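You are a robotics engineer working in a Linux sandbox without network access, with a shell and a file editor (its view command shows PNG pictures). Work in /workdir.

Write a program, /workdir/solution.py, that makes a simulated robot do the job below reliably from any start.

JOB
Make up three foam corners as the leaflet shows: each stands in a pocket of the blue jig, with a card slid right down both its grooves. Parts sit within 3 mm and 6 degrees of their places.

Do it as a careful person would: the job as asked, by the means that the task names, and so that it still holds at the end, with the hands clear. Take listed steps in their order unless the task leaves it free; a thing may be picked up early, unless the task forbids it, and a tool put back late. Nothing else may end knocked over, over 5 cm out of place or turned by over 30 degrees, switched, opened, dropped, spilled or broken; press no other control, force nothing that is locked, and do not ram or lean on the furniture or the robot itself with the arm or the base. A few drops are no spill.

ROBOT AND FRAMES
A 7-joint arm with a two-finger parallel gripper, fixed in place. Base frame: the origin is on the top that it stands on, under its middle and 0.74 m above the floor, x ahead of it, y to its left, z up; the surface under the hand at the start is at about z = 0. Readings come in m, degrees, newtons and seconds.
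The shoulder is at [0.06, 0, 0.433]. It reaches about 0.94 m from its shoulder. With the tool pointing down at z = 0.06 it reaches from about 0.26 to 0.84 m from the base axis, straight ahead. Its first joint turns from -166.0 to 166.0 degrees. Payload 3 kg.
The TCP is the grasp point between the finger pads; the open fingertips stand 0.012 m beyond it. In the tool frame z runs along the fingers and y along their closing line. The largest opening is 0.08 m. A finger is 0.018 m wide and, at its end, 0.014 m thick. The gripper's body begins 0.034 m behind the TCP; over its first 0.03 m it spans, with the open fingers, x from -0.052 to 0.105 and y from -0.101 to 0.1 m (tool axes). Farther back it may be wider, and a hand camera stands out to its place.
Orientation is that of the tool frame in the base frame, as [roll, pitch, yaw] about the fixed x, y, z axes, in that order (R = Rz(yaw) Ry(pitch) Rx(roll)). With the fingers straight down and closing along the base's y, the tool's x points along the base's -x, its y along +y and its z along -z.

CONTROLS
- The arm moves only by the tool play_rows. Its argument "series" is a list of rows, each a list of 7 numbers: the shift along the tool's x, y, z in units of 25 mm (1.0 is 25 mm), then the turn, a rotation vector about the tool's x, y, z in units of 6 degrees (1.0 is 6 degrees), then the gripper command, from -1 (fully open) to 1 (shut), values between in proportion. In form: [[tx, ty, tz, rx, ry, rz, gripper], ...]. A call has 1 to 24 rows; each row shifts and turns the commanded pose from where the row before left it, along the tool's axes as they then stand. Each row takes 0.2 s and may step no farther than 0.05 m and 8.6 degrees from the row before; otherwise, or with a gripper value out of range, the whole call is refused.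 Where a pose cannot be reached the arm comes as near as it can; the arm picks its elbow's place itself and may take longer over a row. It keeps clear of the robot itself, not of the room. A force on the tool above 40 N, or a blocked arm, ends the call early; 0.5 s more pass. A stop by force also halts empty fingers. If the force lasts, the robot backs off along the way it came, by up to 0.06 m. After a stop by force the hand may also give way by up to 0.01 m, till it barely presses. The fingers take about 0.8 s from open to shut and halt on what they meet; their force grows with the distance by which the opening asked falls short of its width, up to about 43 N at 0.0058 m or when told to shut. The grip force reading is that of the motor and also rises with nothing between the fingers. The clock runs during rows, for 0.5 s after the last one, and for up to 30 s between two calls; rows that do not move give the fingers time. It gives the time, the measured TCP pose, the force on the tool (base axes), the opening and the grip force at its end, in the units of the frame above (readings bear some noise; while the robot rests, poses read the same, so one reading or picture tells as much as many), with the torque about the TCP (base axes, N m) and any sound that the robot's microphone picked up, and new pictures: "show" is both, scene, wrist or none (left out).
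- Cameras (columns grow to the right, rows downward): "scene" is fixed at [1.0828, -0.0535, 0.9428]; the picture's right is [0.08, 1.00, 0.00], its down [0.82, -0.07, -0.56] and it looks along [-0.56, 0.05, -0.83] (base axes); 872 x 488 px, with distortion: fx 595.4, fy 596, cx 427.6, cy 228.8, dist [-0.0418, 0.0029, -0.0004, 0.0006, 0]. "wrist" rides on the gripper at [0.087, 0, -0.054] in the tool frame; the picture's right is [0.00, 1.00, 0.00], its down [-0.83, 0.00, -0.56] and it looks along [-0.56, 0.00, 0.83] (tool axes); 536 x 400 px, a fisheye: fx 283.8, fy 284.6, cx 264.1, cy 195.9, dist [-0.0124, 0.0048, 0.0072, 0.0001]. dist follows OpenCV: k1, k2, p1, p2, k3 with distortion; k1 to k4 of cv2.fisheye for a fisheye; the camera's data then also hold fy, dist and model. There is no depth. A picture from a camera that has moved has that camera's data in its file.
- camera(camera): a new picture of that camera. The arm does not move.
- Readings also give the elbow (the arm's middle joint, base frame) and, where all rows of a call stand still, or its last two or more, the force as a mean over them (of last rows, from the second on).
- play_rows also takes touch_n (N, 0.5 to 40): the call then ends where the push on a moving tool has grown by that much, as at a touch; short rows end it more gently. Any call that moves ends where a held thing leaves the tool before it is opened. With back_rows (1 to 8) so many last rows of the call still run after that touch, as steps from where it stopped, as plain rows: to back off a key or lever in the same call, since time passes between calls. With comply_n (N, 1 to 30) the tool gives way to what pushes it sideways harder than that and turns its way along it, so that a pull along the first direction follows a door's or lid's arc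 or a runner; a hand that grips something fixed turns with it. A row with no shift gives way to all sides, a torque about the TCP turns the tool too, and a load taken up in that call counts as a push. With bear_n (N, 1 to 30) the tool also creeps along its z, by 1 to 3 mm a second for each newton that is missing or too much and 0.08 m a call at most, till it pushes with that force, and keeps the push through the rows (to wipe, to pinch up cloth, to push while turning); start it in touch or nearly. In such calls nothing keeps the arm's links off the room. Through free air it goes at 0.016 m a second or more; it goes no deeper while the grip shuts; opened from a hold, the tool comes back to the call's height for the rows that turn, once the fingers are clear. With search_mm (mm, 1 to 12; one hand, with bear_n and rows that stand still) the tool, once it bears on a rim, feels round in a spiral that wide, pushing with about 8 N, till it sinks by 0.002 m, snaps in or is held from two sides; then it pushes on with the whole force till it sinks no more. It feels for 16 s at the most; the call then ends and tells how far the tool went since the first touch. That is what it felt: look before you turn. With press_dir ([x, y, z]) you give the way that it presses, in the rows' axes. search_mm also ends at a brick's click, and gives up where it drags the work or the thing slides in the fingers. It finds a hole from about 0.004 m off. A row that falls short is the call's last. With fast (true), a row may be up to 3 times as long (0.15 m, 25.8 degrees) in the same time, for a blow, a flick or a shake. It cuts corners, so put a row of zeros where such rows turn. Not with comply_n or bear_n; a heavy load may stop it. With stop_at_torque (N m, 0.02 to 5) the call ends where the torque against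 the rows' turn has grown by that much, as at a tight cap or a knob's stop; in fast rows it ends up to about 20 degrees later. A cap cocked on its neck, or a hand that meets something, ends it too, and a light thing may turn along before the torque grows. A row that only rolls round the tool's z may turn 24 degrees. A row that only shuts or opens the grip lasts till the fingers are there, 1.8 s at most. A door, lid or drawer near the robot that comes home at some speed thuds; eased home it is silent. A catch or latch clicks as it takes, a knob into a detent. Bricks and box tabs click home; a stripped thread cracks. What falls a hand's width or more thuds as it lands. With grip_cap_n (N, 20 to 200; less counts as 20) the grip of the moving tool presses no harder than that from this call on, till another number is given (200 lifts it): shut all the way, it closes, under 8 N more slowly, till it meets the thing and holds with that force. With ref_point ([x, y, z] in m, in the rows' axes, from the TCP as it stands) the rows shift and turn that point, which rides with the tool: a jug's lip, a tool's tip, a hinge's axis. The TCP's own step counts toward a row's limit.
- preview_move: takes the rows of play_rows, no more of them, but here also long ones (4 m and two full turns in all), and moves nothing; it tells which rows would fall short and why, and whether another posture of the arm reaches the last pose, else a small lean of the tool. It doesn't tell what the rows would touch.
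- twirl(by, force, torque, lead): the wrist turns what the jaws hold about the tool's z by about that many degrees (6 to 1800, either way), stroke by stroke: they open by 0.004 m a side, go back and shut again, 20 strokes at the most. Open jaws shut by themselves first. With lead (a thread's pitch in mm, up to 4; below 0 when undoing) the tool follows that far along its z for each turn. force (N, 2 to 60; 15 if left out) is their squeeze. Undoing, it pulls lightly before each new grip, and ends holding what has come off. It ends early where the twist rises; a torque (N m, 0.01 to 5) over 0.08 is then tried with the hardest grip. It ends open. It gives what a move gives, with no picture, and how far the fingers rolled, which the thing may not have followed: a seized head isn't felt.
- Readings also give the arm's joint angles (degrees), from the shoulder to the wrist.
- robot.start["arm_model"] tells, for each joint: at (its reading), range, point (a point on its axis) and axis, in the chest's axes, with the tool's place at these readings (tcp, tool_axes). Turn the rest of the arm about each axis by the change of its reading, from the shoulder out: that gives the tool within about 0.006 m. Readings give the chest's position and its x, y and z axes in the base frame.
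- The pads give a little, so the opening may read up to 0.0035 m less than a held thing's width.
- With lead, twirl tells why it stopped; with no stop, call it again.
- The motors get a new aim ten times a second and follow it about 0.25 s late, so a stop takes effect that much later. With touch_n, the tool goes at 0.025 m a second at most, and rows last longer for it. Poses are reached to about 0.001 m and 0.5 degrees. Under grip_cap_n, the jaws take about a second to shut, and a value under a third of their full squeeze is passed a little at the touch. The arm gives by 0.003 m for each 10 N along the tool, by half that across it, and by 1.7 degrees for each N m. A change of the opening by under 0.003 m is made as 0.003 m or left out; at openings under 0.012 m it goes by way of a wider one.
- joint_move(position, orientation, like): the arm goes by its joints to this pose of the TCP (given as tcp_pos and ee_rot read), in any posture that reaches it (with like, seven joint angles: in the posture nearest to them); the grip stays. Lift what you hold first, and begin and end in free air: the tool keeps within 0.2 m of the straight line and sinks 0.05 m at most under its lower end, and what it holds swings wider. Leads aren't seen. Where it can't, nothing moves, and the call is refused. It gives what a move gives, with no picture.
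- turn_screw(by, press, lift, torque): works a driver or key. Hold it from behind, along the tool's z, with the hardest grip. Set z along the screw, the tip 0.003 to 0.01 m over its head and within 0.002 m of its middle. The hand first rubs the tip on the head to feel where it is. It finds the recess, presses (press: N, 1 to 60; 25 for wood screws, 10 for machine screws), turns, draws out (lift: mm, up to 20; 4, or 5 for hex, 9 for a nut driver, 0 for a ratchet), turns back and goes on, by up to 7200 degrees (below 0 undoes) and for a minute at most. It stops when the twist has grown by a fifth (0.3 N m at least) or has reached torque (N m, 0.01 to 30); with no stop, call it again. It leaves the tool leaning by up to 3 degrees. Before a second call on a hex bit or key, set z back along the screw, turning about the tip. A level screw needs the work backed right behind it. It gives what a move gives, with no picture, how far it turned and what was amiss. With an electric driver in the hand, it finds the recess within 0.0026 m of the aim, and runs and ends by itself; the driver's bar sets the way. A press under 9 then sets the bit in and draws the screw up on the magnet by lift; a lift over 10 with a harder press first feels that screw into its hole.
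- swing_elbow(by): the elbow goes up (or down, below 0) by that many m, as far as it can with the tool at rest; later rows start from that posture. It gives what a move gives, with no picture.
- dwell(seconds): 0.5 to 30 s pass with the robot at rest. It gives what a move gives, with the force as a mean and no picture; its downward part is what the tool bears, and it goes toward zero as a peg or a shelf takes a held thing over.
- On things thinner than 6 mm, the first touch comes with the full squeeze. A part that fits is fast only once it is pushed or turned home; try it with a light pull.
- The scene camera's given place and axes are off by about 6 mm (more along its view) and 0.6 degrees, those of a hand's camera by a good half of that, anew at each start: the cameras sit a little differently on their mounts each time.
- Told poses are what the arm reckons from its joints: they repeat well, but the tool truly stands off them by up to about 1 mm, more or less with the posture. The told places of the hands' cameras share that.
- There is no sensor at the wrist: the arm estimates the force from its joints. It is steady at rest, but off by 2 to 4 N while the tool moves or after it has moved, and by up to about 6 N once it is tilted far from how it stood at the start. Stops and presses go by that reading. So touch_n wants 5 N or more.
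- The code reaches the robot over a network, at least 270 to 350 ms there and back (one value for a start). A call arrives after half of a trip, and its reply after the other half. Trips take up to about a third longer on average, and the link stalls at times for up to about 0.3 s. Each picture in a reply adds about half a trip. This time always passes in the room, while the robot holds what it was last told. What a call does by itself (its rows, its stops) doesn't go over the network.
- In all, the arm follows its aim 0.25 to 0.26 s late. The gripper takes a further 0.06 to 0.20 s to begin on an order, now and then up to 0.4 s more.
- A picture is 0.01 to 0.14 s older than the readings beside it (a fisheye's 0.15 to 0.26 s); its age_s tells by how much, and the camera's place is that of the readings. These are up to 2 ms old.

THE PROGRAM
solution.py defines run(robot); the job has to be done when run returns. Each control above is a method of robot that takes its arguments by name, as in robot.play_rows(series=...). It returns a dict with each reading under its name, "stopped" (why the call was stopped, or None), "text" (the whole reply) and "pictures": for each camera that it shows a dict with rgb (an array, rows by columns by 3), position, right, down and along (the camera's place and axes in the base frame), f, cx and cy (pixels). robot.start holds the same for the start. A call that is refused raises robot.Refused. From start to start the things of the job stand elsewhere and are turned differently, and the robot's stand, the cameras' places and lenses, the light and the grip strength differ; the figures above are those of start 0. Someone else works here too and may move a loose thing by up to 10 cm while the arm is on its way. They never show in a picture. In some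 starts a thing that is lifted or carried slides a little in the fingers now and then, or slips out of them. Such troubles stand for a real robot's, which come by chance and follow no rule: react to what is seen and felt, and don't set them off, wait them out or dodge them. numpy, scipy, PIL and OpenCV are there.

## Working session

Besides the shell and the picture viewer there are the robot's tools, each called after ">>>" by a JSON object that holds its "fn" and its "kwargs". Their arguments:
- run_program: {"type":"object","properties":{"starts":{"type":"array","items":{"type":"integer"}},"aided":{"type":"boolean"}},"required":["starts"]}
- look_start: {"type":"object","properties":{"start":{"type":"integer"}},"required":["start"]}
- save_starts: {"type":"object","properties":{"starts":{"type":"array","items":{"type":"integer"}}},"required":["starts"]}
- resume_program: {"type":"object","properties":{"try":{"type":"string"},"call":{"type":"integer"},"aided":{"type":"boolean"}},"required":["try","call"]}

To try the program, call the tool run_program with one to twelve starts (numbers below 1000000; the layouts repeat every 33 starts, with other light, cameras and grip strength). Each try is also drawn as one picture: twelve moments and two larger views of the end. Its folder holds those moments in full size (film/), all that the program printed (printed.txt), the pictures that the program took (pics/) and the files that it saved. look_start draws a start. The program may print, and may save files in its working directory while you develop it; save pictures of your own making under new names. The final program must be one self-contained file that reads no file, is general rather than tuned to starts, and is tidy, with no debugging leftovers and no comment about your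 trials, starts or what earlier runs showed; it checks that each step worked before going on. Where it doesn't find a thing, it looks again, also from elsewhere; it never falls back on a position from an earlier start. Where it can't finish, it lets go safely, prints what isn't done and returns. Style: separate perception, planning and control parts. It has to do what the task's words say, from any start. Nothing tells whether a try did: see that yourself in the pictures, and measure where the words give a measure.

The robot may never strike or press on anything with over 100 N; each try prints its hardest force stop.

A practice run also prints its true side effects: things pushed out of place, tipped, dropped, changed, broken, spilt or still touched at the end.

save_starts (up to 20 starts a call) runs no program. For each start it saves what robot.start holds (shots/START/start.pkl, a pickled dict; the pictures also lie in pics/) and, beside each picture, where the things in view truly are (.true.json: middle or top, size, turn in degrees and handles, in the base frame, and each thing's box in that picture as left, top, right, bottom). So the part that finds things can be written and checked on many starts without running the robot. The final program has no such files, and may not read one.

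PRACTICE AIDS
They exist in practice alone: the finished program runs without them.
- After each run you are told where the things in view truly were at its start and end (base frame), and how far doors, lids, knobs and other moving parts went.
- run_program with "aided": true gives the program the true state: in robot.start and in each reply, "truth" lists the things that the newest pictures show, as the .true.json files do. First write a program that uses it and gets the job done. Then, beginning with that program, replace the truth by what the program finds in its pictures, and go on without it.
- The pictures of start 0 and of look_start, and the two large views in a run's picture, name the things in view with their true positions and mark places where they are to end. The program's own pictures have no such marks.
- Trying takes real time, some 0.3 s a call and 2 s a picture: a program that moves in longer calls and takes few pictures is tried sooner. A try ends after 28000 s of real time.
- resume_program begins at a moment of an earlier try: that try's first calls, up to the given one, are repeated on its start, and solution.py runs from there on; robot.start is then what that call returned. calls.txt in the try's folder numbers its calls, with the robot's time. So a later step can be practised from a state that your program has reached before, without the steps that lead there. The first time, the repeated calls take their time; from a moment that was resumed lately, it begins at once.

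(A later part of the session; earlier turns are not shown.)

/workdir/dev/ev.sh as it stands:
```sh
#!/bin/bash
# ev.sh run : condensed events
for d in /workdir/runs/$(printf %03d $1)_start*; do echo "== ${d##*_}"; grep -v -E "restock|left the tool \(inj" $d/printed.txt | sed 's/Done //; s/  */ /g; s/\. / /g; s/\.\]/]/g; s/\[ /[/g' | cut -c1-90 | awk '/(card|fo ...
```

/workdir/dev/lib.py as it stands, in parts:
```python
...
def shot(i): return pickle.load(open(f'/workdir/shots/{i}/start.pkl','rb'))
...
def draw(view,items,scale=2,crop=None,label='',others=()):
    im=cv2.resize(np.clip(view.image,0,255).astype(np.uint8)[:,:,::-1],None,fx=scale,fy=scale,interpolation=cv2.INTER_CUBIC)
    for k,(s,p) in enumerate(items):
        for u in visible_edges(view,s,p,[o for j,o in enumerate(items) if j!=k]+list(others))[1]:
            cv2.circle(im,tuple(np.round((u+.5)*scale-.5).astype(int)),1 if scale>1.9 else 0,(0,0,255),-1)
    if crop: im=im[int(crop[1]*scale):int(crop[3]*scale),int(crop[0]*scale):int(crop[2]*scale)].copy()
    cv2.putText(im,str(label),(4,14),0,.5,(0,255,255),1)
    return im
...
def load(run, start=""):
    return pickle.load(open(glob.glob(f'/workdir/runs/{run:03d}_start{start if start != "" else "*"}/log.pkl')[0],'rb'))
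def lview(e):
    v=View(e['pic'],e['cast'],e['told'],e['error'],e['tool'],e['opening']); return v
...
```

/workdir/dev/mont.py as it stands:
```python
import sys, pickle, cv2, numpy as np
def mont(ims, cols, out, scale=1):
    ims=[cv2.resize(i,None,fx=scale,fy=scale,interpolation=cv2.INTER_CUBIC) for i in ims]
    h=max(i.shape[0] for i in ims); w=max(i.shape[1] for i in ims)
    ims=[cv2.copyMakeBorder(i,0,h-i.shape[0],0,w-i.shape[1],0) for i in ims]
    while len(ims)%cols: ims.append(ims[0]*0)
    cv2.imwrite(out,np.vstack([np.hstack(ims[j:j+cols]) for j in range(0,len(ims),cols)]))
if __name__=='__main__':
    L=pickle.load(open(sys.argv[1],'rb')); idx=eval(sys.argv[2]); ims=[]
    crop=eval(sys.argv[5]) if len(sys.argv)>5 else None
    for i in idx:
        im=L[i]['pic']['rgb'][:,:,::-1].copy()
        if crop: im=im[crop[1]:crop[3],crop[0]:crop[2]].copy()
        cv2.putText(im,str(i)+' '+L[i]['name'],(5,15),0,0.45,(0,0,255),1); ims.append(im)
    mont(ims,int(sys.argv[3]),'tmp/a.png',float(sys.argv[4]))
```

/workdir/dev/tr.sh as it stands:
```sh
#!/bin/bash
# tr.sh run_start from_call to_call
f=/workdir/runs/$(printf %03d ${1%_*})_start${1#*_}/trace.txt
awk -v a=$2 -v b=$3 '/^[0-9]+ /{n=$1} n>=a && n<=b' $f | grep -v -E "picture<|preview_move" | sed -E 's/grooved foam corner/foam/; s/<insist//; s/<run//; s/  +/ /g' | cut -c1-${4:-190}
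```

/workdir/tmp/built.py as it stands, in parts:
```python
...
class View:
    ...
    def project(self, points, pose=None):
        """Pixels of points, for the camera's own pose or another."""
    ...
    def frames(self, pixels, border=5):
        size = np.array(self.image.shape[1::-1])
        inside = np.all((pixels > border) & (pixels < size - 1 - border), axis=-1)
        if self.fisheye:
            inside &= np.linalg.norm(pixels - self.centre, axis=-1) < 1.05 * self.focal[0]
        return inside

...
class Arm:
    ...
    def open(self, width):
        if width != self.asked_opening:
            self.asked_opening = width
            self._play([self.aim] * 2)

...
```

```bash
cd /workdir; cat src/c_stray.py; sed -n 1,297p src/f_scout.py
```

```text
CARD_FACE = np.array(list(itertools.product(np.linspace(-22, 22, 7), [0], np.linspace(-37.5, 37.5, 11)))) * MM
FOAM_FRAME = 0.96 * (FOAM.edge_points - FOAM.middle)[np.abs(FOAM.edge_points[:, :2]).max(axis=1) > 44 * MM][::5]
CARD_OUTLINE = np.array([[-25.5, 0, 0], [25.5, 0, 0], [25.5, 0, 82], [-25.5, 0, 82]]) * MM
END_FOR_END = turn_about(CARD.middle, [0, 1, 0], 180)
FOAM_STANCES = [np.eye(3), turn(APEX, 180), *(turn(np.cross(way, UP), 90) for way in (APEX, *WALL_WAYS))]
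FOAM_LOOKALIKES = [turn_about(*change) for change in [
    (FOAM.middle, APEX, 180), *((FOAM.middle, way, 180) for way in WALL_WAYS), (FOAM.middle, UP, 90), (FOAM.middle, UP, -90),
    *((APEX_FOOT, unit(UP + WALL_WAYS.sum(axis=0)), angle) for angle in (120, -120))]]


def stray_evidence(view, solid, things):
    """A map: 1 where a card's or corner's colour shows that no known one explains, 0 where one could hide, else -1.

    The floor is as pale as foam, so it tells nothing of a corner.
    """
    def covered(parts):
        cover = np.zeros(view.image.shape[:2], np.uint8)
        for part, pose in parts:
            pixels = view.project(transform(pose, part.edge_points))
            cv2.fillConvexPoly(cover, cv2.convexHull(np.round(pixels).astype(np.int32)), 1)
        return cv2.dilate(cover, np.ones((5, 5), np.uint8)) > 0

    colour = view.colour("kraft" if solid is CARD else "pale")
    colour = cv2.morphologyEx(colour, cv2.MORPH_OPEN, np.ones((5, 5), np.uint8))
    hiding = view.hand + tall(things)
    hidden, alike = covered(hiding), covered([thing for thing in hiding if (thing[0] is CARD) == (solid is CARD)])
    evidence = np.where(hidden, colour, 2 * colour - 1) * ~alike
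    if solid is FOAM and len(outline := table_outline(view)):
        evidence *= cv2.fillPoly(np.zeros(evidence.shape, np.uint8), [np.int32(view.project(outline))], 1)
    return cv2.GaussianBlur(np.float32(evidence), (0, 0), 1.5)


def stray_hints(views, maps, area, size, count=3):
    """Places within an area where the views agree on evidence of a thing of some size, the likeliest first."""
    cell = 6 * MM
    grid = np.stack(np.meshgrid(*(np.arange(*span, cell) for span in [*area.T, (MM, 0.14)]), indexing="ij"), axis=-1)
    votes = 0
    for view, evidence in zip(views, maps):
        vote = evidence_at(view, evidence, grid.reshape(len(grid), -1, 3))
        votes = votes + np.minimum(vote, 3 * vote).reshape(grid.shape[:3])
    mass, hints = gaussian_filter(np.maximum(votes - len(views) / 3, 0), size / 4 / cell, mode="constant"), []
    mass *= np.exp(-(np.linalg.norm(grid[..., :2] - area.mean(axis=0), axis=-1) / 0.2) ** 2)
    while len(hints) < count and mass.max() > 0.01:
        hints.append(grid[np.unravel_index(mass.argmax(), mass.shape)])
        mass[np.linalg.norm((grid - hints[-1])[..., :2], axis=-1) < size] = 0
    return hints


def breed(merits, mean, scatter, spread, tribes):
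    """Rows of figures that have the most merit, bred from random ones round a mean; the best first."""
    chance, brood = np.random.default_rng(0), 40
    rows = mean + scatter * chance.uniform(-1, 1, (4000, len(mean)))
    best = np.argsort(-merits(rows))[:3 * tribes:3]
    for scale in np.geomspace(1, 0.04, 22):
        changes = chance.normal(0, scale, (tribes, brood, len(mean))) * spread
        changes[:, 0] = 0
        rows = (rows[best, None] + changes).reshape(-1, len(mean))
        scores = merits(rows)
        best = scores.reshape(tribes, brood).argmax(axis=1) + brood * np.arange(tribes)
    return rows[best[np.argsort(-scores[best])]]


def distinct(poses):
    return [pose for i, pose in enumerate(poses) if all(apart(pose, other)[1] > 5 for other in poses[:i])]


def evidence_at(view, evidence, points):
    pixels = view.project(points)
    return view.sample(evidence, pixels) * view.frames(pixels)


def stray_guesses(views, maps, solid, hint, tribes, stance=None):
    """Poses of a thing near a hint, turned anyhow or lying in a stance, that cover the most evidence; the best first."""
    def merits(rows):
        middles, axes = rows[:, :3], Rotation.from_rotvec(rows[:, 3:], degrees=True).as_matrix() @ lying[:3, :3]
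        points = middles[:, None] + (CARD_FACE if solid is CARD else FOAM_FRAME) @ axes.transpose(0, 2, 1)
        total = 10 * np.minimum(points[..., 2].min(axis=1), 0)
        for view, evidence in zip(views, maps):
            weight = 1.0
            if solid is CARD:
                weight = np.abs(np.sum(unit(view.eye - middles) * axes[..., 1], axis=1))
                weight *= (np.linalg.norm(view.eye - hint) / np.linalg.norm(view.eye - middles, axis=1)) ** 2
            total += weight * evidence_at(view, evidence, points).mean(axis=1)
        return total

    lying = make_pose(axes=np.eye(3) if stance is None else stance) @ make_pose(-solid.middle)
    if stance is None:
        rows = breed(merits, np.r_[hint, 0, 0, 0], doubts(15, 15, 160, 160), doubts(8, 8, 22, 22), tribes)
    else:
        mean = np.r_[hint[:2], 4 * MM - lowest(solid, lying), 0, 0, 0]
        rows = breed(merits, mean, doubts(40, 3, 0, 180), doubts(8, 0, 0, 22), tribes)
    return distinct([step_pose(row) @ lying for row in rows])


def fit_stray(views, solid, guess, things):
    """A thing's pose near a guess, its likeness there, and the weight of the edges that bear it out."""
    pose = fit_edges(views, solid, guess, doubts(5, 5, 6, 6), things, (8, 6, 4, 3, 2) if solid is FOAM else (4, 3, 2, 2))[0]
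    edges, counts = np.array([edge_support(view, solid, pose, things) for view in views]).T
    colours, areas = np.array([colour_support(view, solid, pose, things) for view in views]).T
    merit = edges @ counts / (counts.sum() + 10) * ramp(colours @ areas / (areas.sum() + 10), 0.3, 0.7)
    return pose, merit, (merit - 0.5) * (counts.sum() if merit > 0.5 else 1)


def find_stray(views, solid, area, things):
    """The pose and the likeness of a card or corner that lies anyhow within an area and is none of the known things."""
    maps, fits = [stray_evidence(view, solid, things) for view in views], [(None, 0.0, -1.0)]
    size, tribes, stances, lookalikes = (0.09, 30, FOAM_STANCES, FOAM_LOOKALIKES) if solid is FOAM else (0.06, 12, [], [])
    for hint in stray_hints(views, maps, area, size):
        guesses = stray_guesses(views, maps, solid, hint, tribes)[:tribes // 3]
        guesses += [guess for stance in stances for guess in stray_guesses(views, maps, solid, hint, 6, stance)[:3]]
        near = [fit_stray(views, solid, guess, things) for guess in guesses]
        best = max(near, key=lambda fit: fit[2])[0]
        near += [fit_stray(views, solid, best @ change, things) for change in lookalikes]
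        fits += [fit for fit in near if lowest(solid, fit[0]) > -8 * MM]
        if max(fit[1] for fit in fits) > 0.72:
            break
    return max(fits, key=lambda fit: fit[2])[:2]


def find_leaflet(view, jig):
    """The pose and the likeness of the leaflet, which leans back near the jig and faces it."""
    def merits(rows):
        axes = Rotation.from_rotvec(rows[:, 2:] * UP, degrees=True).as_matrix() @ LEANING
        feet = rows[:, None] * [1, 1, 0]
        inside, outside = (feet + points @ axes.transpose(0, 2, 1) for points in rims)
        within, beyond = (evidence_at(view, evidence, points).mean(axis=1) for points in (inside, outside))
        on_table = evidence_at(view, view.colour("table"), outside[:, rims[1][:, 2] < 0]).mean(axis=1)
        facing = np.einsum("ni,ni->n", axes[..., 1], unit(feet[:, 0] - jig[:3, 3])) > 0.5
        return facing * (2 * within - beyond + on_table)

    face = LEAFLET.edge_points[LEAFLET.edge_points[:, 1] == 0][::5]
    rims = [LEAFLET.middle + (face - LEAFLET.middle) * scale for scale in (0.9, 1.1)]
    evidence = cv2.GaussianBlur(2 * view.colour("pale") - 1, (0, 0), 2.5)
    rows = breed(merits, np.r_[jig[:2, 3], 0], [0.5, 0.5, 180], [0.04, 0.04, 12], 60)
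    guesses = distinct([level_pose(x, y, 0, yaw) @ make_pose(axes=LEANING) for x, y, yaw in rows])
    fits = [locate(view, LEAFLET, guess, doubts(12, 12, 1, 2), (), slide_ranges(18, 5, 3)) for guess in guesses[:6]]
    return max(fits, key=lambda fit: fit[1])


# ======================================================================================
# Keeping track of the things
# ======================================================================================

STRAY_VIEW_HEIGHT = {CARD: 0.21, FOAM: 0.27}
PLACE_TOLERANCE, TURN_TOLERANCE, HEIGHT_TOLERANCE = 2.0 * MM, 3.5, 2.5 * MM


def around(pose, radius):
    return pose[:2, 3] + np.array([[-radius], [radius]])


def levelled(pose):
    return level_pose(*pose[:2, 3], 0, yaw_of(pose))


class World:
    """What is known of where the things are."""

    def __init__(self):
        self.jig = self.stand = self.stand_home = self.edge = None
        self.obstacles, self.loose, self.vacated, self.strays, self.seated, self.faced = [], [], [], [], {}, set()
        self.lost_at = {FOAM: [], CARD: []}
        self.stocked = set(range(len(SLOTS)))

    def things(self, *but):
        """The known things as (shape, pose), without those at the given poses."""
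        things = [(JIG, self.jig), (STAND, self.stand)]
        things += [(FOAM, pose) for pose in [*self.loose, *self.seated.values()]]
        things += [(CARD, self.seated[pocket] @ GROOVES[groove]) for pocket, groove in self.faced]
        things += self.strays + self.obstacles
        things += [] if self.stand is None else cards_in(self.stand, self.stocked)
        return [(solid, pose) for solid, pose in things if pose is not None and all(pose is not b for b in but)]

    def apart_from_stand(self):
        return [thing for thing in self.things(self.stand) if thing[0] is not CARD]

    def jig_load(self):
        return [(FOAM, POCKETS[pocket]) for pocket in self.seated]

    def empty_slots(self):
        return set(range(len(SLOTS))) - self.stocked

    def astray(self, solid):
        """How many cards or corners are neither in the jig nor ready to be picked up."""
        if solid is CARD:
            return len(SLOTS) - len(self.stocked) - len(self.faced)
        return len(POCKETS) - len(self.loose) - len(self.seated)

    def lying(self, solid):
        return [pose for other, pose in self.strays if other is solid]

    def missing(self, solid):
        return self.astray(solid) > len(self.lying(solid))

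    def note(self, solid, pose):
        """Remember where a card or corner lies that is in neither the jig nor the stand."""
        if solid is FOAM and tilt_of(pose) < STANDING:
            self.loose.append(pose)
        else:
            self.strays.append((solid, pose))
            self.lost_at[solid].append(pose)

    def forget(self, pose):
        self.loose = [other for other in self.loose if other is not pose]
        self.strays = [stray for stray in self.strays if stray[1] is not pose]

    def lose(self, solid, pose, shift=0.0):
        """Note that a card or corner isn't where it was taken to be, and has to be looked for round there."""
        self.forget(pose)
        self.lost_at[solid].append(shifted(pose, shift))

    def places_to_search(self, solid):
        """Places that lie well apart: where such a thing was lost, the latest first, and then the landmarks."""
        places = []
        for place in [*self.lost_at[solid][::-1], self.stand, *self.seated.values(), *self.landmarks()]:
            if all(np.linalg.norm((place - other)[:2, 3]) > 0.12 for other in places):
                places.append(place)
        return places

    def faced_at(self, pocket):
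        return {pair for pair in self.faced if pair[0] == pocket}

    def seat(self, pocket):
        return self.jig @ POCKETS[pocket]

    def landmarks(self):
        return [pose for pose in (self.jig, self.stand, *self.loose, *self.vacated) if pose is not None]


class Scout:
    """Moves the hand's camera about to find the things, and notes them in the world."""

    def __init__(self, arm, reach, eyes, world):
        self.arm, self.reach, self.eyes, self.world = arm, reach, eyes, world

    def look_at(self, pose, swing=0, height=SEARCH_HEIGHT, slope=60):
        """A view of a place, along the line from the robot turned by the swing."""
        heading = self.reach.bearing(pose[:3, 3]) + swing
        tool = viewpoint(self.reach, self.eyes.mount, pose[:3, 3], heading, height, slope)
        if height < SEARCH_HEIGHT and gap(whole_hand(tool, self.arm.opening), self.world.obstacles) < 0:
            return self.look_at(pose, swing, SEARCH_HEIGHT, slope)
        self.arm.travel(tool, height)
        return self.eyes.wrist()

    def overviews(self):
        """Views of the whole table from both cameras, with the arm at one place after another."""
        known = self.world.landmarks() or [self.arm.tool]
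        middle = np.mean([self.reach.bearing(pose[:3, 3]) for pose in known])
        for bearing, radius in ((0, 0.6), (35, 0.45), (-35, 0.65), (0, 0.8)):
            place = make_pose(self.reach.shoulder * [1, 1, 0] + turn(UP, middle + bearing)[:, 0] * radius)
            yield self.look_at(place, height=0.42)
            yield self.eyes.scene()

    def seek(self, find, hints, name):
        """Look at each hint, then at whatever the views from elsewhere suggest, till the thing shows clearly."""
        suggested = (pose for view in self.overviews() for pose, merit in find(view, WORKSPACE)[:2] if merit > POSSIBLE)
        tried = []
        for hint in itertools.chain(hints, suggested):
            looks = sum(apart(hint, other)[0] < 0.05 for other in tried)
            if looks < 3 and self.reach.radius(hint) < 1.0:
                tried.append(hint)
                view = self.look_at(hint, (0, 70, -70)[looks])
                clear = [pose for pose, merit in find(view, around(hint, 0.25))
                         if merit > (LIKELY if looks == 2 else SURE)]
                if clear:
                    return clear, view
        raise Trouble(f"{name} is nowhere to be seen")

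    def survey(self):
        """Find the jig, learn from it how the hand's camera sits, and find the stand and the corners."""
        first = self.eyes.scene()
        self.arm.move(at_height(self.arm.aim, max(self.arm.aim[2, 3], SEARCH_HEIGHT)))
        (rough, *_), view = self.seek(self.jigs, [pose for pose, _ in self.jigs(first, WORKSPACE)[:1]], "the jig")
        self.mark_leaflet(itertools.chain([first, view], self.overviews()), rough)
        views, sightings = [], []
        for swing, height in ((-60, 0.26), (20, 0.19), (100, 0.26), (170, 0.19), (-20, 0.26), (60, 0.19)):
            if len(views) < 4:
                axes = turn(UP, self.reach.bearing(rough[:3, 3]) + swing) @ HAND_DOWN
                self.arm.travel(self.reach.kept_out(make_pose([*rough[:2, 3], height], axes)))
                view = self.eyes.wrist()
                for jig, merit in self.jigs(view, around(rough, 0.25))[:1]:
                    if merit > SURE and all(apart(jig, other)[0] < 0.025 for other in sightings[-1:]):
                        views, sightings = views + [view], sightings + [jig]
                    elif merit > SURE:
                        views, sightings, rough = [view], [jig], jig
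        if len(views) < 3:
            raise Trouble("the jig doesn't show from enough sides")
        self.world.jig = self.eyes.calibrate(views, sightings)
        self.world.loose = [pose for pose, merit in self.corners(first, WORKSPACE) if merit > SURE][:len(POCKETS)]
        view = self.find_stand([pose for pose, merit in self.stands(first, WORKSPACE)[:1] if merit > POSSIBLE])
        self.world.stand_home = self.world.stand
        away = away_from_robot(self.reach, self.world.stand)
        self.find_edge(view, make_pose(self.world.stand[:3, 3], np.c_[np.cross(away, UP), away, UP]))

    def mark_leaflet(self, views, jig):
        """Note the leaflet as an obstacle, from the first view that shows it."""
        for view in views:
            leaflet, merit = find_leaflet(view, jig)
            if merit > SURE:
                self.world.obstacles[:] = [(LEAFLET_BERTH, leaflet)]
                return

    def find_edge(self, view, start):
        """Find the table's edge along the y of a pose on the table."""
        for swing in (0, 60, -60, None):
            edge = table_edge(view, start, self.world.things())
            if edge is not None:
                self.world.edge = edge
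                return
            if swing is not None:
                view = self.look_at(start @ make_pose((0, 0.15, 0)), swing)
        raise Trouble("the table's edge doesn't show")

    def jigs(self, view, area):
        return find_things(view, JIGS, area, tries=6 if area is WORKSPACE else 2, load=self.world.jig_load())

    def stands(self, view, area):
        return find_things(view, STANDS, area, self.world.apart_from_stand(), load=cards_in(np.eye(4), self.world.stocked))

    def corners(self, view, area):
        return find_things(view, FOAMS, area, self.world.things(*self.world.loose), 16 if area is WORKSPACE else 10)

    def find_stand(self, hints):
        """Find the stand, turned so that its slots keep their numbers; gives the view that shows it."""
        found, view = self.seek(self.stands, hints, "the card stand")
        before, stand = self.world.stand, levelled(found[0])
        if before is not None and apart(before, stand)[1] > 90:
            stand = stand @ level_pose(0, 0, 0, 180)
        self.world.stand = stand
        return view

    def find_jig(self):
        """Find the jig anew, and let the corners in it follow."""
        world = self.world
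        jig = levelled(self.seek(self.jigs, [world.jig], "the jig")[0][0])
        world.seated = {pocket: jig @ inverse(world.jig) @ foam for pocket, foam in world.seated.items()}
        world.jig = jig

    def standing_corners(self):
        """Find loose corners that stand upright; gives those just seen, the nearest first."""
        world = self.world
        try:
            found, _ = self.seek(self.corners, sorted(world.loose, key=self.reach.radius), "a loose corner")
        except Trouble:
            for foam in world.loose:
                world.lose(FOAM, foam)
            return []
        unseen = [pose for pose in world.loose if all(apart(pose, other)[0] > 0.12 for other in found)]
        world.loose = (found + unseen)[:len(POCKETS) - len(world.seated)]
        return sorted(found[:len(world.loose)], key=self.reach.radius)

    def find_corners(self):
        """Find loose corners one after another: one that was lost, those that stand, then any that lie elsewhere."""
        world = self.world
        for place in world.lost_at[FOAM][-1:]:
            if world.astray(FOAM) and (foam := self.find_astray(FOAM, place)) is not None:
                yield foam
        if world.loose or world.missing(FOAM):
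            yield from self.standing_corners()
        for place in world.places_to_search(FOAM):
            likely = world.missing(FOAM) or any(apart(place, foam)[0] < 0.12 for foam in world.lying(FOAM))
            if likely and (foam := self.find_astray(FOAM, place)) is not None:
                yield foam

    def review(self, views, place):
        """Check the stand and the loose corners near a place where something fell; forget corners that aren't there."""
        world = self.world
        if apart(place, world.stand)[0] < 0.2:
            sightings = (self.confirm(view, STAND, world.stand, doubts(4, 0.5, 0.1, 3)) for view in views)
            if (stand := next((pose for pose in sightings if pose is not None), None)) is None:
                self.find_stand([world.stand])
            else:
                world.stand = stand
        for foam in [foam for foam in world.loose if apart(place, foam)[0] < 0.2]:
            world.forget(foam)
            seen, merit, _ = fit_stray(views, FOAM, foam, world.things())
            if merit > LIKELY:
                world.note(FOAM, seen)

    def find_astray(self, solid, place):
        """Look round a place, from more and more sides, for a card or corner that has gone astray; None if none shows."""
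        world, views = self.world, []
        place = level_pose(*transform(place, solid.middle)[:2], 0.02)
        world.strays = [stray for stray in world.strays if stray[0] is not solid or apart(stray[1], place)[0] > 0.25]
        for swing in (0, 80, -80, 160, -130, 40):
            views.append(self.look_at(place, swing, STRAY_VIEW_HEIGHT[solid]))
            if len(views) == 3:
                self.review(views, place)
            if len(views) >= 3:
                pose, merit = find_stray(views, solid, around(place, 0.2), world.things())
                if merit > (CERTAIN if solid is FOAM else SURE):
                    break
                if merit > POSSIBLE:
                    place = level_pose(*transform(pose, solid.middle)[:2], 0.02)
        if merit < LIKELY:
            return None
        world.note(solid, pose)
        world.edge = world.edge.extended(views, pose, world.things())
        return pose

    def confirm(self, view, solid, pose, doubt, held=(), least=LIKELY):
        """The pose of a known thing as a view shows it; None if it isn't there."""
        others, guess = [*self.world.things(pose), *held], pose if solid is FOAM else levelled(pose)
        stages = [(doubt, slide_ranges(2 * doubt[0] / MM, 4)), (doubt * [3, 3, 1, 1, 1, 3], slide_ranges(24, 11, 2.2))]
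        pose, merit = locate_by_stages(view, solid, guess, stages, CLEAR, others)
        return pose if merit > least else None

    def inspect(self, pocket):
        """Look into a seated corner; gives its offset from its place and how far each card in it stands proud."""
        world = self.world
        foam = world.seated[pocket]
        facing = yaw_of(foam) + 135 - self.reach.bearing(foam[:3, 3])
        for aside in (0, 25, -25):
            view = self.look_at(shifted(foam, 0.05 * UP), facing + aside, TRAVEL_HEIGHT, 50)
            jig = self.confirm(view, JIG, world.jig, doubts(3, 1, 0.2, 1), least=POSSIBLE)
            if jig is None:
                self.find_jig()
                raise Trouble("the jig wasn't where it had been")
            world.jig, seat = jig, jig @ POCKETS[pocket]
            foam = world.seated[pocket] = seat @ levelled(inverse(seat) @ foam)
            seen = self.confirm(view, FOAM, foam, doubts(3, 0.2, 0.1, 3))
            if seen is None:
                continue
            offset = step_between(seat, seen)
            prouds = {groove: card_stands_proud(view, seen, groove) if groove_shows(view, seen, groove)
                      else 0.0 if (pocket, groove) in world.faced else None for groove in range(len(GROOVES))}
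            faced = {(pocket, groove) for groove, proud in prouds.items()
                     if proud is not None and (abs(proud) < HEIGHT_TOLERANCE or (pocket, groove) in world.faced)}
            if np.abs(offset[:2]).max() < 7 * MM and (faced == world.faced_at(pocket) or aside < 0):
                world.seated[pocket], world.faced = seen, world.faced - world.faced_at(pocket) | faced
                return offset, {groove: prouds[groove] for _, groove in faced}
        world.faced -= world.faced_at(pocket)
        world.lose(FOAM, world.seated.pop(pocket))
        raise Trouble("the corner doesn't stand in its pocket")
```

```bash
cd /workdir; dev/ev.sh 52 | awk '/== start8/{p=1} p' | cut -c1-170 | head -40; dev/tr.sh 52_20 787 795 210 | grep -v look_at;  dev/tr.sh 52_20 816 824 210 | grep -v look_at; grep -h "STOP" runs/052_*/trace.txt | grep -v "changed by as much" | cut -c1-230 | head -20
```

```text
== start8
52 Setback DROP card [589 35 224]
62 card v3/18 0.90 [596 131 8] t84 n11   62 None 1s
92 card v3/25 0.90 [595 130 8] t85 n9   92 None 1s
103 Setback DROP card [466 110 225]
112 card v3/30 0.92 [596 129 9] t85 n8   112 None 1s
167 card v3/44 0.91 [596 130 8] t85 n10   167 None 1s
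178 Setback DROP card [452 92 225]
188 card v3/49 0.85 [402 78 17] t112 n22   188 nudge0 [361 103 21] > [434 50] 0 0s
199 card v3/52 0.90 [448 39 5] t90 n9   199 nudge0 [412 71 15] > [445 47] 0 0s
212 card v3/55 0.89 [459 31 1] t91 n2   212 nudge0 [497 82 9] > [473 50] 0 0s
227 card v3/58 0.91 [441 6 1] t90 n3   227 nudge22 [407 31 9] > [423 19] 0 0s
242 card v3/61 0.89 [451 -1 1] t90 n2   242 nudge0 [413 -52 9] > [552 134] 0 0s
258 card v3/64 0.26 [590 162 17] t71 n20 [([625, 158, 3], 93), ([586, 159, 3], 92), ([583,  262 card v4/65 0.23 [596 159 15] t90 n2 [([625, 158, 3], 93), ([586, 159, 3], 
419 Setback: the corner has swung in the fingers.
464 card v3/129 0.42 [587 160 6] t91 n6   468 card v4/130 0.26 [599 155 10] t88 n4 [([625, 158, 3], 93), ([586, 159, 3], 92), ([583,  471 card v5/131 0.21 [598 160 15] t9
612 card v3/181 0.43 [586 160 6] t90 n7   616 card v4/182 0.25 [597 157 15] t87 n3 [([625, 158, 3], 93), ([586, 159, 3], 92), ([583,  620 card v5/183 0.22 [595 161 15] t8
749 card v3/230 0.23 [592 159 13] t103 n16 [([625, 158, 3], 93), ([586, 159, 3], 92), ([58  753 card v4/231 0.24 [595 156 11] t83 n10 [([625, 158, 3], 93), ([586, 159, 3]
880 Not done: the corner in pocket 2 isn't made up; the corner in pocket 3 isn't made up.
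 VIEW 192 wrist
 locate card stand (75.5 383.6 -0.2 y144.9 t0.0) merit 0.86 moved [-0.2 -0. -0.2] [-0. -0. 0.2] err [ 0.5 1.6 -0.2] -0.1
Done card v3/192 0.93 [193. 330. 1.] t90 n3 
Done nudge22 [173. 293. 9.] > [211. 358.] 43 0s
788 1855s open<nudge<retrieve_card n2 p[156.9 347.3 209.7] r[-180.0, -4.2, 164.5] w22.1 F[1.0, -1.4, -1.2] q[ 45 -3 31 163 16 20 76] stops so far: 6, the hardest at 40 N
789 1859s move<travel<nudge n15 p[172.6 293.2 114.5] r[-179.9, 0.3, -118.5] w22.1 F[0.3, -0.1, -0.5] q[ 67 18 -8 165 -38 -4 36] stops so far: 6, the hardest at 40 N
790 1864s feel<nudge<retrieve_card n24 p[173.4 292.9 55.2] r[-179.8, 0.2, -118.5] w22.1 F[0.4, -1.0, 1.4] q[ 78 34 -16 160 -34 -15 36] out of reach, approached as far as the arm can: row 17 (row 17: the arm wou
791 1864s feel<nudge<retrieve_card n1 p[173.4 293. 58.1] r[-179.9, 0.2, -118.5] w22.1 F[1.4, -0.9, -0.1] q[ 78 33 -15 160 -34 -15 36] stops so far: 6, the hardest at 40 N
792 1866s feel<nudge<retrieve_card n13 p[172.8 292.9 55.2] r[-179.8, 0.2, -118.5] w22.1 F[1.1, -0.8, 0.5] q[ 78 34 -15 160 -34 -15 36] out of reach, approached as far as the arm can: row 2 (row 2: the arm would
793 1867s move<back_up<nudge n3 p[173. 292.7 75.4] r[-179.8, 0.2, -118.5] w22.1 F[1.0, 0.1, -1.2] q[ 76 29 -14 162 -35 -12 36] stops so far: 6, the hardest at 40 N
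 VIEW 198 wrist
 locate card stand (74.9 384.0 -0.3 y144.9 t0.0) merit 0.82 moved [ 0.3 0. -0.3] [-0. 0. -0.] err [-0.1 2. -0.3] -0.1
Done card v3/198 0.89 [168. 291. 0.] t89 n1 
Done nudge22 [147. 254. 9.] > [215. 335.] 62 0s
817 1922s move<travel<nudge n1 p[112. 356. 210.3] r[-179.9, -4.1, 170.2] w22.1 F[1.3, -0.4, 0.9] q[ 29 -4 56 163 22 21 74] stops so far: 6, the hardest at 40 N
818 1926s move<travel<nudge n14 p[153.4 274.7 115.4] r[179.9, -0.1, -118.9] w22.1 F[1.3, 0.7, -0.2] q[ 56 18 -2 162 -78 -1 71] stops so far: 6, the hardest at 40 N
819 1930s feel<nudge<retrieve_card n24 p[148.5 262.6 55.4] r[179.9, -0.3, -118.9] w22.1 F[1.5, 0.0, 0.4] q[ 35 35 16 151 -116 10 104] out of reach, approached as far as the arm can: row 17 (row 17: the arm woul
820 1931s feel<nudge<retrieve_card n1 p[149.3 263.2 57.3] r[179.9, -0.3, -118.9] w22.1 F[1.1, -0.8, -0.5] q[ 34 35 17 151 -114 11 102] stops so far: 6, the hardest at 40 N
821 1933s feel<nudge<retrieve_card n13 p[148.6 262.6 55.3] r[179.9, -0.3, -118.9] w22.1 F[1.0, -0.3, 0.8] q[ 34 35 17 151 -115 11 103] out of reach, approached as far as the arm can: row 2 (row 2: the arm would
822 1934s move<back_up<nudge n2 p[148.7 262.6 75.7] r[179.9, -0.3, -119.0] w22.1 F[1.4, -1.2, -1.9] q[ 35 30 16 154 -109 9 98] stops so far: 6, the hardest at 40 N
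54 133s move<travel<face_wall n14 p[491.8 280.8 213.1] r[-179.7, -0.1, -39.6] w0.0 F[-0.9, -1.3, -0.1] q[  14   17   19  135  -11   30 -100] STOP the held thing left the tool (injected) 
177 406s move<travel<face_wall n11 p[405.3 353.2 212.9] r[179.8, -0.1, -40.6] w0.0 F[-1.4, -1.1, 1.4] q[ 11  16  33 138 -18  30 -81] STOP the held thing left the tool (injected) 
191 445s feel<nudge<retrieve_card n3 p[395.1 244.7  12.6] r[-179.9, 0.1, -124.4] w0.0 F[-1.8, -0.9, -0.3] q[ 35  43  -2 142 -12  -5 -10] STOP stopped in row 3: the force on the tool passed its limit at 40 N (the readings are from 
245 562s move<travel<face_wall n2 p[167.2 343.3 225.2] r[179.9, -0.1, -2.8] w0.0 F[-1.1, -1.3, -0.2] q[  49   -6   26  164    7   23 -109] STOP the held thing left the tool (injected) stops so far: 1, the hardest at 40 N
280 656s slide<nudge<retrieve_card n5 p[103.8 391.7  20.8] r[-179.9, 0.2, 89.8] w0.0 F[-0.6, 0.7, 3.3] q[  78   42   -4  141  -54   -4 -141] STOP stopped in row 5: the force on the tool passed its limit at 40 N (the readings are f
365 898s move<travel<face_wall n23 p[198.3 441.  295.4] r[179.7, 0.3, -69.7] w0.0 F[-0.5, 0.2, 0.4] q[ 83  -2 -11 144   0  38 -38] STOP stopped in row 13: the held thing left the tool; the commanded pose is now the measured one he
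572 1406s slide<nudge<retrieve_card n10 p[156.8 453.4  12.6] r[179.9, -0.4, -80.6] w22.0 F[-2.1, -0.1, -0.1] q[ 78  44   0 133  -1   2 -20] STOP stopped in row 8: the force on the tool passed its limit at 40 N (the readings are fr
1046 2595s feel<nudge<retrieve_card n2 p[170.3 312.5  18.7] r[180.0, -0.2, -91.5] w0.0 F[-0.6, -1.5, 1.2] q[ 71  41   0 155   1 -16 -19] STOP stopped in row 2: the force on the tool passed its limit at 40 N (the readings are from 
52 124s move<travel<face_wall n14 p[383.7 292.6 224.8] r[-179.7, 0.1, -20.4] w0.0 F[-1.1, 0.0, 1.5] q[   6    6   34  150   -7   26 -113] STOP the held thing left the tool (injected) 
108 255s move<draw_card<pick_card n6 p[133.5 378.4 129.1] r[180.0, 0.1, -1.7] w0.0 F[0.0, -0.3, 0.2] q[ 61  19  11 155 -27   8 -79] STOP the held thing left the tool (injected) 
164 415s feel<nudge<retrieve_card n3 p[ 55.7 408.5  12.7] r[180.0, 0.0, -92.6] w21.9 F[0.8, -0.1, 1.8] q[ 89  43  -3 142 -26  -5  25] STOP stopped in row 3: the force on the tool passed its limit at 40 N (the readings are from aft
166 417s feel<nudge<retrieve_card n2 p[ 55.  409.1  12.7] r[-179.9, -0.1, -92.6] w22.1 F[1.8, -0.1, -0.1] q[ 89  43  -3 141 -26  -5  25] STOP stopped in row 2: the force on the tool passed its limit at 40 N (the readings are from 
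311 710s move<travel<face_wall n20 p[227.8 340.7 224.8] r[179.8, 0.2, -36.3] w0.0 F[-0.4, -0.1, -0.2] q[ 54  -3  10 160   2  23 -82] STOP the held thing left the tool (injected) stops so far: 2, the hardest at 40 N
521 1196s feel<nudge<retrieve_card n2 p[203.9 335.3  18.4] r[179.9, 0.2, -99.5] w0.0 F[0.9, 0.7, 0.7] q[ 67  41  -1 150  -5 -11 -10] STOP stopped in row 2: the force on the tool passed its limit at 40 N (the readings are from afte
638 1490s feel<put_stand_back<logged n3 p[192.5 421.9  29.1] r[-179.9, 0.1, 162.9] w29.9 F[1.0, 0.2, 1.4] q[ 72  41   0 139  -6   1  94] STOP stopped in row 3: the force on the tool passed its limit at 40 N (the readings are from 
776 1828s feel<nudge<retrieve_card n2 p[ 91.8 397.5  18.6] r[180.0, 0.1, -123.3] w0.0 F[0.1, -2.0, 0.2] q[ 85  41  -3 144 -18  -6  44] STOP stopped in row 2: the force on the tool passed its limit at 40 N (the readings are from af
778 1831s feel<nudge<retrieve_card n2 p[ 91.5 397.5  18.5] r[180.0, 0.1, -123.3] w0.0 F[0.0, -1.6, 0.9] q[ 85  41  -3 144 -18  -6  44] STOP stopped in row 2: the force on the tool passed its limit at 40 N (the readings are from af
52 120s move<travel<face_wall n24 p[276.4 387.3 224.5] r[179.9, -0.1, -57.8] w0.0 F[-2.0, -0.2, -0.7] q[ 22   7  37 148 -10  27 -54] STOP the held thing left the tool (injected) 
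201 449s move<travel<face_wall n24 p[166.  364.3 224.2] r[179.9, 0.0, -0.5] w0.0 F[-2.2, 0.9, -1.8] q[  38   -4   37  160    6   23 -110] STOP the held thing left the tool (injected) 
279 642s slide<nudge<retrieve_card n5 p[ 78.8 397.7  21. ] r[180.0, -0.1, 79.9] w0.0 F[0.3, 0.4, -1.5] q[  77   42   -1  138  -66   -1 -118] STOP stopped in row 5: the force on the tool passed its limit at 40 N (the readings are f
```

```bash
cd /workdir; grep -n "def fit_held_card" -A32 src/c_find.py; grep -n "class Edge" -A62 src/c_find.py; cat dev/debug.py | sed -n 1,200p | grep -n "plan_nudge\|scoop" ; cat dev/inject.py
```

```text
292:def fit_held_card(view, card):
293-    """A held card's pose, shifted so that its corners lie where the picture shows them; None if it doesn't show."""
294-    tip, heel = card_tip(view, card), card_heel(view, card)
295-    if tip is None:
296-        return None
297-
298-    def misses(shift, heel):
299-        shown = view.project(transform(card, np.array([CARD_TIP, CARD_HEEL]) + shift * MM))
300-        sliding = [shift[2], 2.5] if heel is None else [shift[2] / 6, shown[1, 1] - heel[1]]
301-        return np.r_[(shown[0] - tip) / 0.4, shift[:2] / [1.5, 3], sliding]
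302-
303-    fits = [least_squares(misses, np.zeros(3), args=[pixel]) for pixel in (None, heel)]
304-    return card @ make_pose(min(fits, key=lambda fit: fit.cost).x * MM)
305-
306-
307-def groove_shows(view, foam, groove):
308-    """Whether a view looks at the open side of a groove."""
309-    return transform(inverse(foam @ GROOVES[groove]), view.eye)[1] < -0.03
310-
311-
312-def card_stands_proud(view, foam, groove):
313-    """How far the card in a groove stands above its place; None if no card shows there."""
314-    heights = np.arange(60, 170) * MM
315-    points = np.array([[[x * MM, MM, z] for z in heights] for x in (-8, -4, 0, 4, 8)])
316-    pixels = view.project(transform(foam @ GROOVES[groove], points))
317-    kraft = np.median(view.sample(view.colour("dull kraft"), pixels) * view.frames(pixels), axis=0) > 0.5
318-    if kraft[:15].mean() < 0.6:
319-        return None
320-    return heights[8 + np.convolve(kraft[8:], np.ones(3))[2:].argmin()] - MM / 2 - CARD_HEIGHT
321-
322-
323-class Eyes:
324-    """Takes pictures and knows how the hand's camera sits."""
188:class Edge:
189-    """A straight stretch of the table's edge: a pose on it whose y points off the table, and its span along x.
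190-
191-    The outline goes round all of the table that has been seen with it.
192-    """
193-
194-    def __init__(self, points, guess, outline):
195-        self.points, self.outline = in_line(points, guess, 5 * MM), hull_of(outline)
196-        along, across, _ = transform(inverse(guess), self.points).T
197-        slope, offset = siegelslopes(across, along)
198-        self.pose = guess @ level_pose(0, offset, 0, np.degrees(np.arctan(slope)))
199-        self.span = along.min(), along.max()
200-
201-    def along(self, pose):
202-        return transform(inverse(self.pose), pose[:3, 3])[0]
203-
204-    def inside(self, pose):
205-        """How far a place lies within the edge."""
206-        return (self.pose[:3, 3] - pose[..., :3, 3]) @ self.pose[:3, 1]
207-
208-    def margin(self, pose):
209-        """How far a place lies within all the table's edges, as far as they are known."""
210-        return min(self.inside(pose), depth_within(self.outline, pose[:3, 3]))
211-
212-    def extended(self, views, place, others):
213-        """The edge as far as it also shows in some views of a place."""
214-        start = self.pose @ make_pose((self.along(place), -0.1, 0))
215-        return Edge(np.vstack([self.points, *(rim_points(view, start, others) for view in views)]), self.pose,
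216-                    np.vstack([self.outline, *(table_outline(view)[:, :2] for view in views)]))
217-
218-
219-def table_edge(view, start, others):
220-    """The table's edge that runs about along the x of a pose on the table; None if it doesn't show."""
221-    points = rim_points(view, start, others)
222-    guesses = [level_pose(*point, yaw_of(start) + yaw) for point in points for yaw in range(-24, 25)]
223-    guess = max(guesses, key=lambda pose: len(in_line(points, pose, 2 * MM)), default=start)
224-    return Edge(points, guess, table_outline(view)) if len(in_line(points, guess, 2 * MM)) >= 12 else None
225-
226-
227-def locate_by_stages(view, solid, guess, stages, clear, others=(), pivot=np.eye(4)):
228-    """Locate a thing in ever wider searches, each (doubt, ranges), till it shows clearly."""
229-    best = guess, 0.0
230-    for stage, (doubt, ranges) in enumerate(stages):
231-        pose, merit = locate(view, solid, guess, doubt, others, ranges, pivot)
232-        if stage == 0 or merit > max(best[1] + 0.05, LIKELY):
233-            best = pose, merit
234-        if best[1] > clear:
235-            break
236-    return best
237-
238-
239-def fit_held_corner(view, foam):
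240-    """A held corner's pose, wherever it has slid or swung between the pads; None if it doesn't show."""
241-    stages = [(doubts(slide / 2, slide / 2, max(swing, skew) / 4, 2 + skew / 6),
242-               {0: (slide * MM, step * MM), 2: (slide * MM, step * MM), 3: (skew, step), 4: (swing, step)})
243-              for slide, swing, skew, step in ((10, 12, 0, 1.5), (22, 40, 0, 2.5), (21, 15, 21, 3), (24, 100, 0, 4))]
244-    pose, merit = locate_by_stages(view, FOAM, foam, stages, SURE, pivot=inverse(foam) @ view.tool)
245-    return pose if merit > LIKELY else None
246-
247-
248-def strip_along(view, start, end, before):
249-    """The picture, free of its tint, on a strip from before one point to another: half a pixel a sample."""
250-    first, last = view.project(np.array([start, end]))
94:_pn = plan_nudge
95:def plan_nudge(reach, card, futile, edge, things):
99:_sc0 = Job.scoop_card
100:def _scoop(s, card, way, held):
101:    print('Done scoop lean %.0f slant %.0f' % (lean_of(way[-1]), angle_between(held[:3, 2], -UP))); return _sc0(s, card, way, held)
102:Job.scoop_card = _scoop


# ---- fault injection: let go of what is carried
import zlib as _zl
_INJ = dict(kind='card', which=(1, 3, 5), rows=(1, 34))
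class _Faulty:
    def __init__(s, r):
        s.r = r; s.start = r.start; s.Refused = r.Refused; s.count = 0; s.left = None
        s.rng = np.random.default_rng(_zl.crc32(r.start['pictures']['scene']['rgb'].tobytes()))
    def __getattr__(s, name): return getattr(s.r, name)
    def arm_(s):
        s.count += 1
        if s.count in _INJ['which']: s.left = int(s.rng.integers(*_INJ['rows']))
    def play_rows(s, series, **kw):
        if s.left is not None and series[0][6] < 0.99: s.left = None
        if s.left is None or 'show' in kw or 'touch_n' in kw: return s.r.play_rows(series=series, **kw)
        if s.left >= len(series): s.left -= len(series); return s.r.play_rows(series=series, **kw)
        k = s.left; s.left = None
        g = 0.75 if _INJ['kind'] == 'card' else -0.4
        rows = [list(r) for r in series[:k]] + [list(r[:6]) + [g] for r in series[k:k + 3]]
        rows = rows[:21] + [[0] * 6 + [g]] * 3
        s.r.play_rows(series=rows, **kw)
        rep = dict(s.r.play_rows(series=[[0] * 6 + [1.0]] * 2)); rep['stopped'] = 'the held thing left the tool (injected)'
        return rep
_F = [None]
_draw = Job.draw_card
def _draw2(s, slot):
    if _INJ['kind'] == 'card' and not _F[0].retrying: _F[0].arm_()
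    _F[0].retrying = False
    _draw(s, slot)
Job.draw_card = _draw2
_rs = Job.restock
def _restock(s):
    n = len(s.world.stocked); _rs(s); _F[0].retrying = len(s.world.stocked) > n
    print('Done restock', _F[0].retrying)
Job.restock = _restock
_gc = Job.grip_corner
def _gc2(s, *a):
    out = _gc(s, *a)
    if _INJ['kind'] == 'foam': _F[0].arm_()
    return out
Job.grip_corner = _gc2
_run2 = run
def run(robot):
    _F[0] = _Faulty(robot); _F[0].retrying = False; _run2(_F[0])
```

```bash
cd /workdir; cat dev/lib.py | head -70; sed -n 85,110p dev/debug.py; cat dev/tnudge.py
```

```text
import glob, os, json, pickle, sys
src=''.join(open(f).read() for f in sorted(glob.glob('/workdir/src/*.py')))
open('/workdir/tmp/built.py','w').write(src)
exec(compile(src,'/workdir/tmp/built.py','exec'))
sys.path.insert(0,'/workdir/dev')
from mont import mont
IDS=sorted(int(x) for x in os.listdir('/workdir/shots') if os.path.exists(f'/workdir/shots/{x}/start.pkl'))
def shot(i): return pickle.load(open(f'/workdir/shots/{i}/start.pkl','rb'))
def truth(i,cam='scene'): return json.load(open(f'/workdir/shots/{i}/pics/000_{cam}.true.json'))['things']
SOL={'corner jig':JIG,'grooved foam corner':FOAM,'card stand':STAND,'kraft facing card':CARD}
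def tpose(t): return level_pose(t['centre'][0],t['centre'][1],t['centre'][2]-t['size'][2]/2,t['yaw'])
def draw(view,items,scale=2,crop=None,label='',others=()):
    im=cv2.resize(np.clip(view.image,0,255).astype(np.uint8)[:,:,::-1],None,fx=scale,fy=scale,interpolation=cv2.INTER_CUBIC)
    for k,(s,p) in enumerate(items):
        for u in visible_edges(view,s,p,[o for j,o in enumerate(items) if j!=k]+list(others))[1]:
            cv2.circle(im,tuple(np.round((u+.5)*scale-.5).astype(int)),1 if scale>1.9 else 0,(0,0,255),-1)
    if crop: im=im[int(crop[1]*scale):int(crop[3]*scale),int(crop[0]*scale):int(crop[2]*scale)].copy()
    cv2.putText(im,str(label),(4,14),0,.5,(0,255,255),1)
    return im
np.set_printoptions(precision=2,suppress=True,linewidth=170)
def load(run, start=""):
    return pickle.load(open(glob.glob(f'/workdir/runs/{run:03d}_start{start if start != "" else "*"}/log.pkl')[0],'rb'))
def lview(e):
    v=View(e['pic'],e['cast'],e['told'],e['error'],e['tool'],e['opening']); return v
def lfits(e): return [(SOL[f['name']],f['pose']) for f in e['fits']]
def find_stray(views, solid, area, things):
    t = _tm.time(); card, merit = _fs(views, solid, area, things)
    odd = [(np.round(np.array(x['centre']) * 1e3).astype(int).tolist(), x['tilt']) for x in _T['truth'] or [] if x['name'] == _NAMES[id(solid)] and (x['tilt'] > 3 if solid is FOAM else 7 < x['tilt'] < 173)]
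    if card is None: print('   stray None', len(views), odd)
    else:
        for v in views[-3:]: _keep(v, solid, card, merit)
        _c = transform(card, solid.middle) * 1e3; _e = min([np.linalg.norm(_c - o[0]) for o in odd], default=-1)
        print('Done', 'card' if solid is CARD else 'foam', 'v%d/%d %.2f' % (len(views), views[-1].index, merit), _c.round(), 't%.0f n%.0f' % (tilt_of(card), np.degrees(np.arccos(abs(card[2, 1])))), '' if 0 <= _e < 4 else odd)
    return card, merit
_pn = plan_nudge
def plan_nudge(reach, card, futile, edge, things):
    t = _tm.time(); out = _pn(reach, card, futile, edge, things)
    _LOG[-1]['plan'] = (card, list(futile), dict(edge.__dict__), [(_NAMES.get(id(s)), p) for s, p in things])
    print('Done', out and 'nudge%.0f %s > %s %.0f' % (out[1] * 1e3, (out[0][0][:3, 3] * 1e3).round(), (out[0][-1][:2, 3] * 1e3).round(), apart(out[0][0], out[0][-1])[1]), '%.0fs' % (_tm.time() - t)); return out
_sc0 = Job.scoop_card
def _scoop(s, card, way, held):
    print('Done scoop lean %.0f slant %.0f' % (lean_of(way[-1]), angle_between(held[:3, 2], -UP))); return _sc0(s, card, way, held)
Job.scoop_card = _scoop
_run = run
def run(robot):
    try: _run(_Robot(robot))
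    except Exception: print('CRASH', _tb.format_exc())
    _pk.dump(_LOG, open('log.pkl', 'wb')); open('trace.txt', 'w').write('\n'.join(_TRACE) + '\n')
exec(open('/workdir/dev/lib.py').read())
import time
def cases(runs):
    for run, st in runs:
        R = Reach(shot(st)); L = load(run, st); last = []
        for i, e in enumerate(L):
            if 'plan' not in e: continue
            card, futile, ed, things = e['plan']
            c = transform(card, CARD.middle)
            if any(np.linalg.norm(c - l) < 0.02 for l in last): continue
            last.append(c)
            edge = Edge.__new__(Edge); edge.__dict__.update(ed); edge.outline = hull_of(edge.outline)
            yield (run, st, i), R, card, edge, [(SOL[n] if n else LEAFLET_BERTH, p) for n, p in things]
def plot(card, edge, things, way, label):
    c = transform(card, CARD.middle); S = 1.0
    im = np.full((400, 400, 3), 255, np.uint8)
    px = lambda p: np.int32((np.asarray(p)[..., :2] - c[:2]) * [1e3, -1e3] * S + 200)
    cv2.polylines(im, [px(edge.outline)], True, (0, 200, 0)); cv2.polylines(im, [px(transform(edge.pose, [[edge.span[0], 0, 0], [edge.span[1], 0, 0]]))], False, (0, 100, 0), 2)
    for s, p in things:
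        for o, *lv in s.prisms: cv2.polylines(im, [cv2.convexHull(px(transform(p, [[*xy, z] for xy in o for z in lv])))], True, (0, 0, 200) if s is CARD else (120, 120, 120))
    cs = transform(card, CARD_OUTLINE); cv2.polylines(im, [px(cs)], True, (0, 140, 255), 2)
    for q in cs: cv2.putText(im, '%.0f' % (q[2] * 1e3), tuple(px(q).tolist()), 0, .4, (0, 0, 0))
    if way:
        cv2.polylines(im, [px(np.array([w[:3, 3] for w in way[0]]))], False, (255, 0, 0), 2)
        for side in (-1, 1): cv2.polylines(im, [px(transform(way[0][0], [[x * 0.009, side * (way[1] / 2 + y), 0] for x, y in ((-1, 0), (1, 0), (1, .014), (-1, .014))]))], True, (255, 0, 0))
    cv2.putText(im, label, (4, 14), 0, .45, (0, 0, 0)); cv2.rectangle(im, (0, 0), (399, 399), (0, 0, 0)); return im
if __name__ == '__main__':
    ims = []
    for key, R, card, edge, things in cases(eval(sys.argv[1])):
        t0 = time.time(); n = plan_nudge(R, card, [], edge, things); dt = time.time() - t0
        print(key, (transform(card, CARD.middle) * 1e3).round(), 'n%.0f' % np.degrees(np.arccos(abs(card[2, 1]))), 'cards', sum(s is CARD for s, _ in things), n and ('z%.0f' % (n[0][0][2, 3] * 1e3 - 12), n[1], round(apart(n[0][0], n[0][-1])[0] * 1e3), round(apart(n[0][0], n[0][-1])[1])), '%.1fs' % dt)
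        ims.append(plot(card, edge, things, n, '%s %s' % (key, n and 'z%.0f' % (n[0][0][2, 3] * 1e3 - 12))))
    for k in range(0, len(ims), 20):
        part = ims[k:k + 20]; part += [np.zeros_like(ims[0])] * (-len(part) % 5)
        cv2.imwrite('/workdir/tmp/n%d.png' % (k // 20), np.vstack([np.hstack(part[j:j + 5]) for j in range(0, len(part), 5)]))
```

```bash
cd /workdir; cat > dev/plinth.py <<'EOF'
exec(open('/workdir/dev/lib.py').read())
L=load(52,26)
ims=[]
S=shot(26)
for i in (0,205,209,204):
    v=lview(L[i]); im=draw(v,[],2)
    for a in np.arange(-0.3,0.31,0.05):
        for pts in ([[a,b,0] for b in np.linspace(-.3,.3,60)],[[b,a,0] for b in np.linspace(-.3,.3,60)]):
            px=v.project(np.array(pts)); ok=v.frames(px)
            for u in px[ok]: cv2.circle(im,tuple(np.int32(u*2).tolist()),1,(0,255,255) if abs(abs(a)-0.2)<.01 else (0,0,255),-1)
    ims.append(cv2.resize(im,(1072,int(im.shape[0]*1072/im.shape[1]))) if i else cv2.resize(im[:, 300:1372],(1072,976))[:800])
cv2.imwrite('/workdir/tmp/a.png',np.vstack([np.hstack(ims[:2]),np.hstack(ims[2:])]))
EOF
python3 dev/plinth.py
```

```text
(no output)
```

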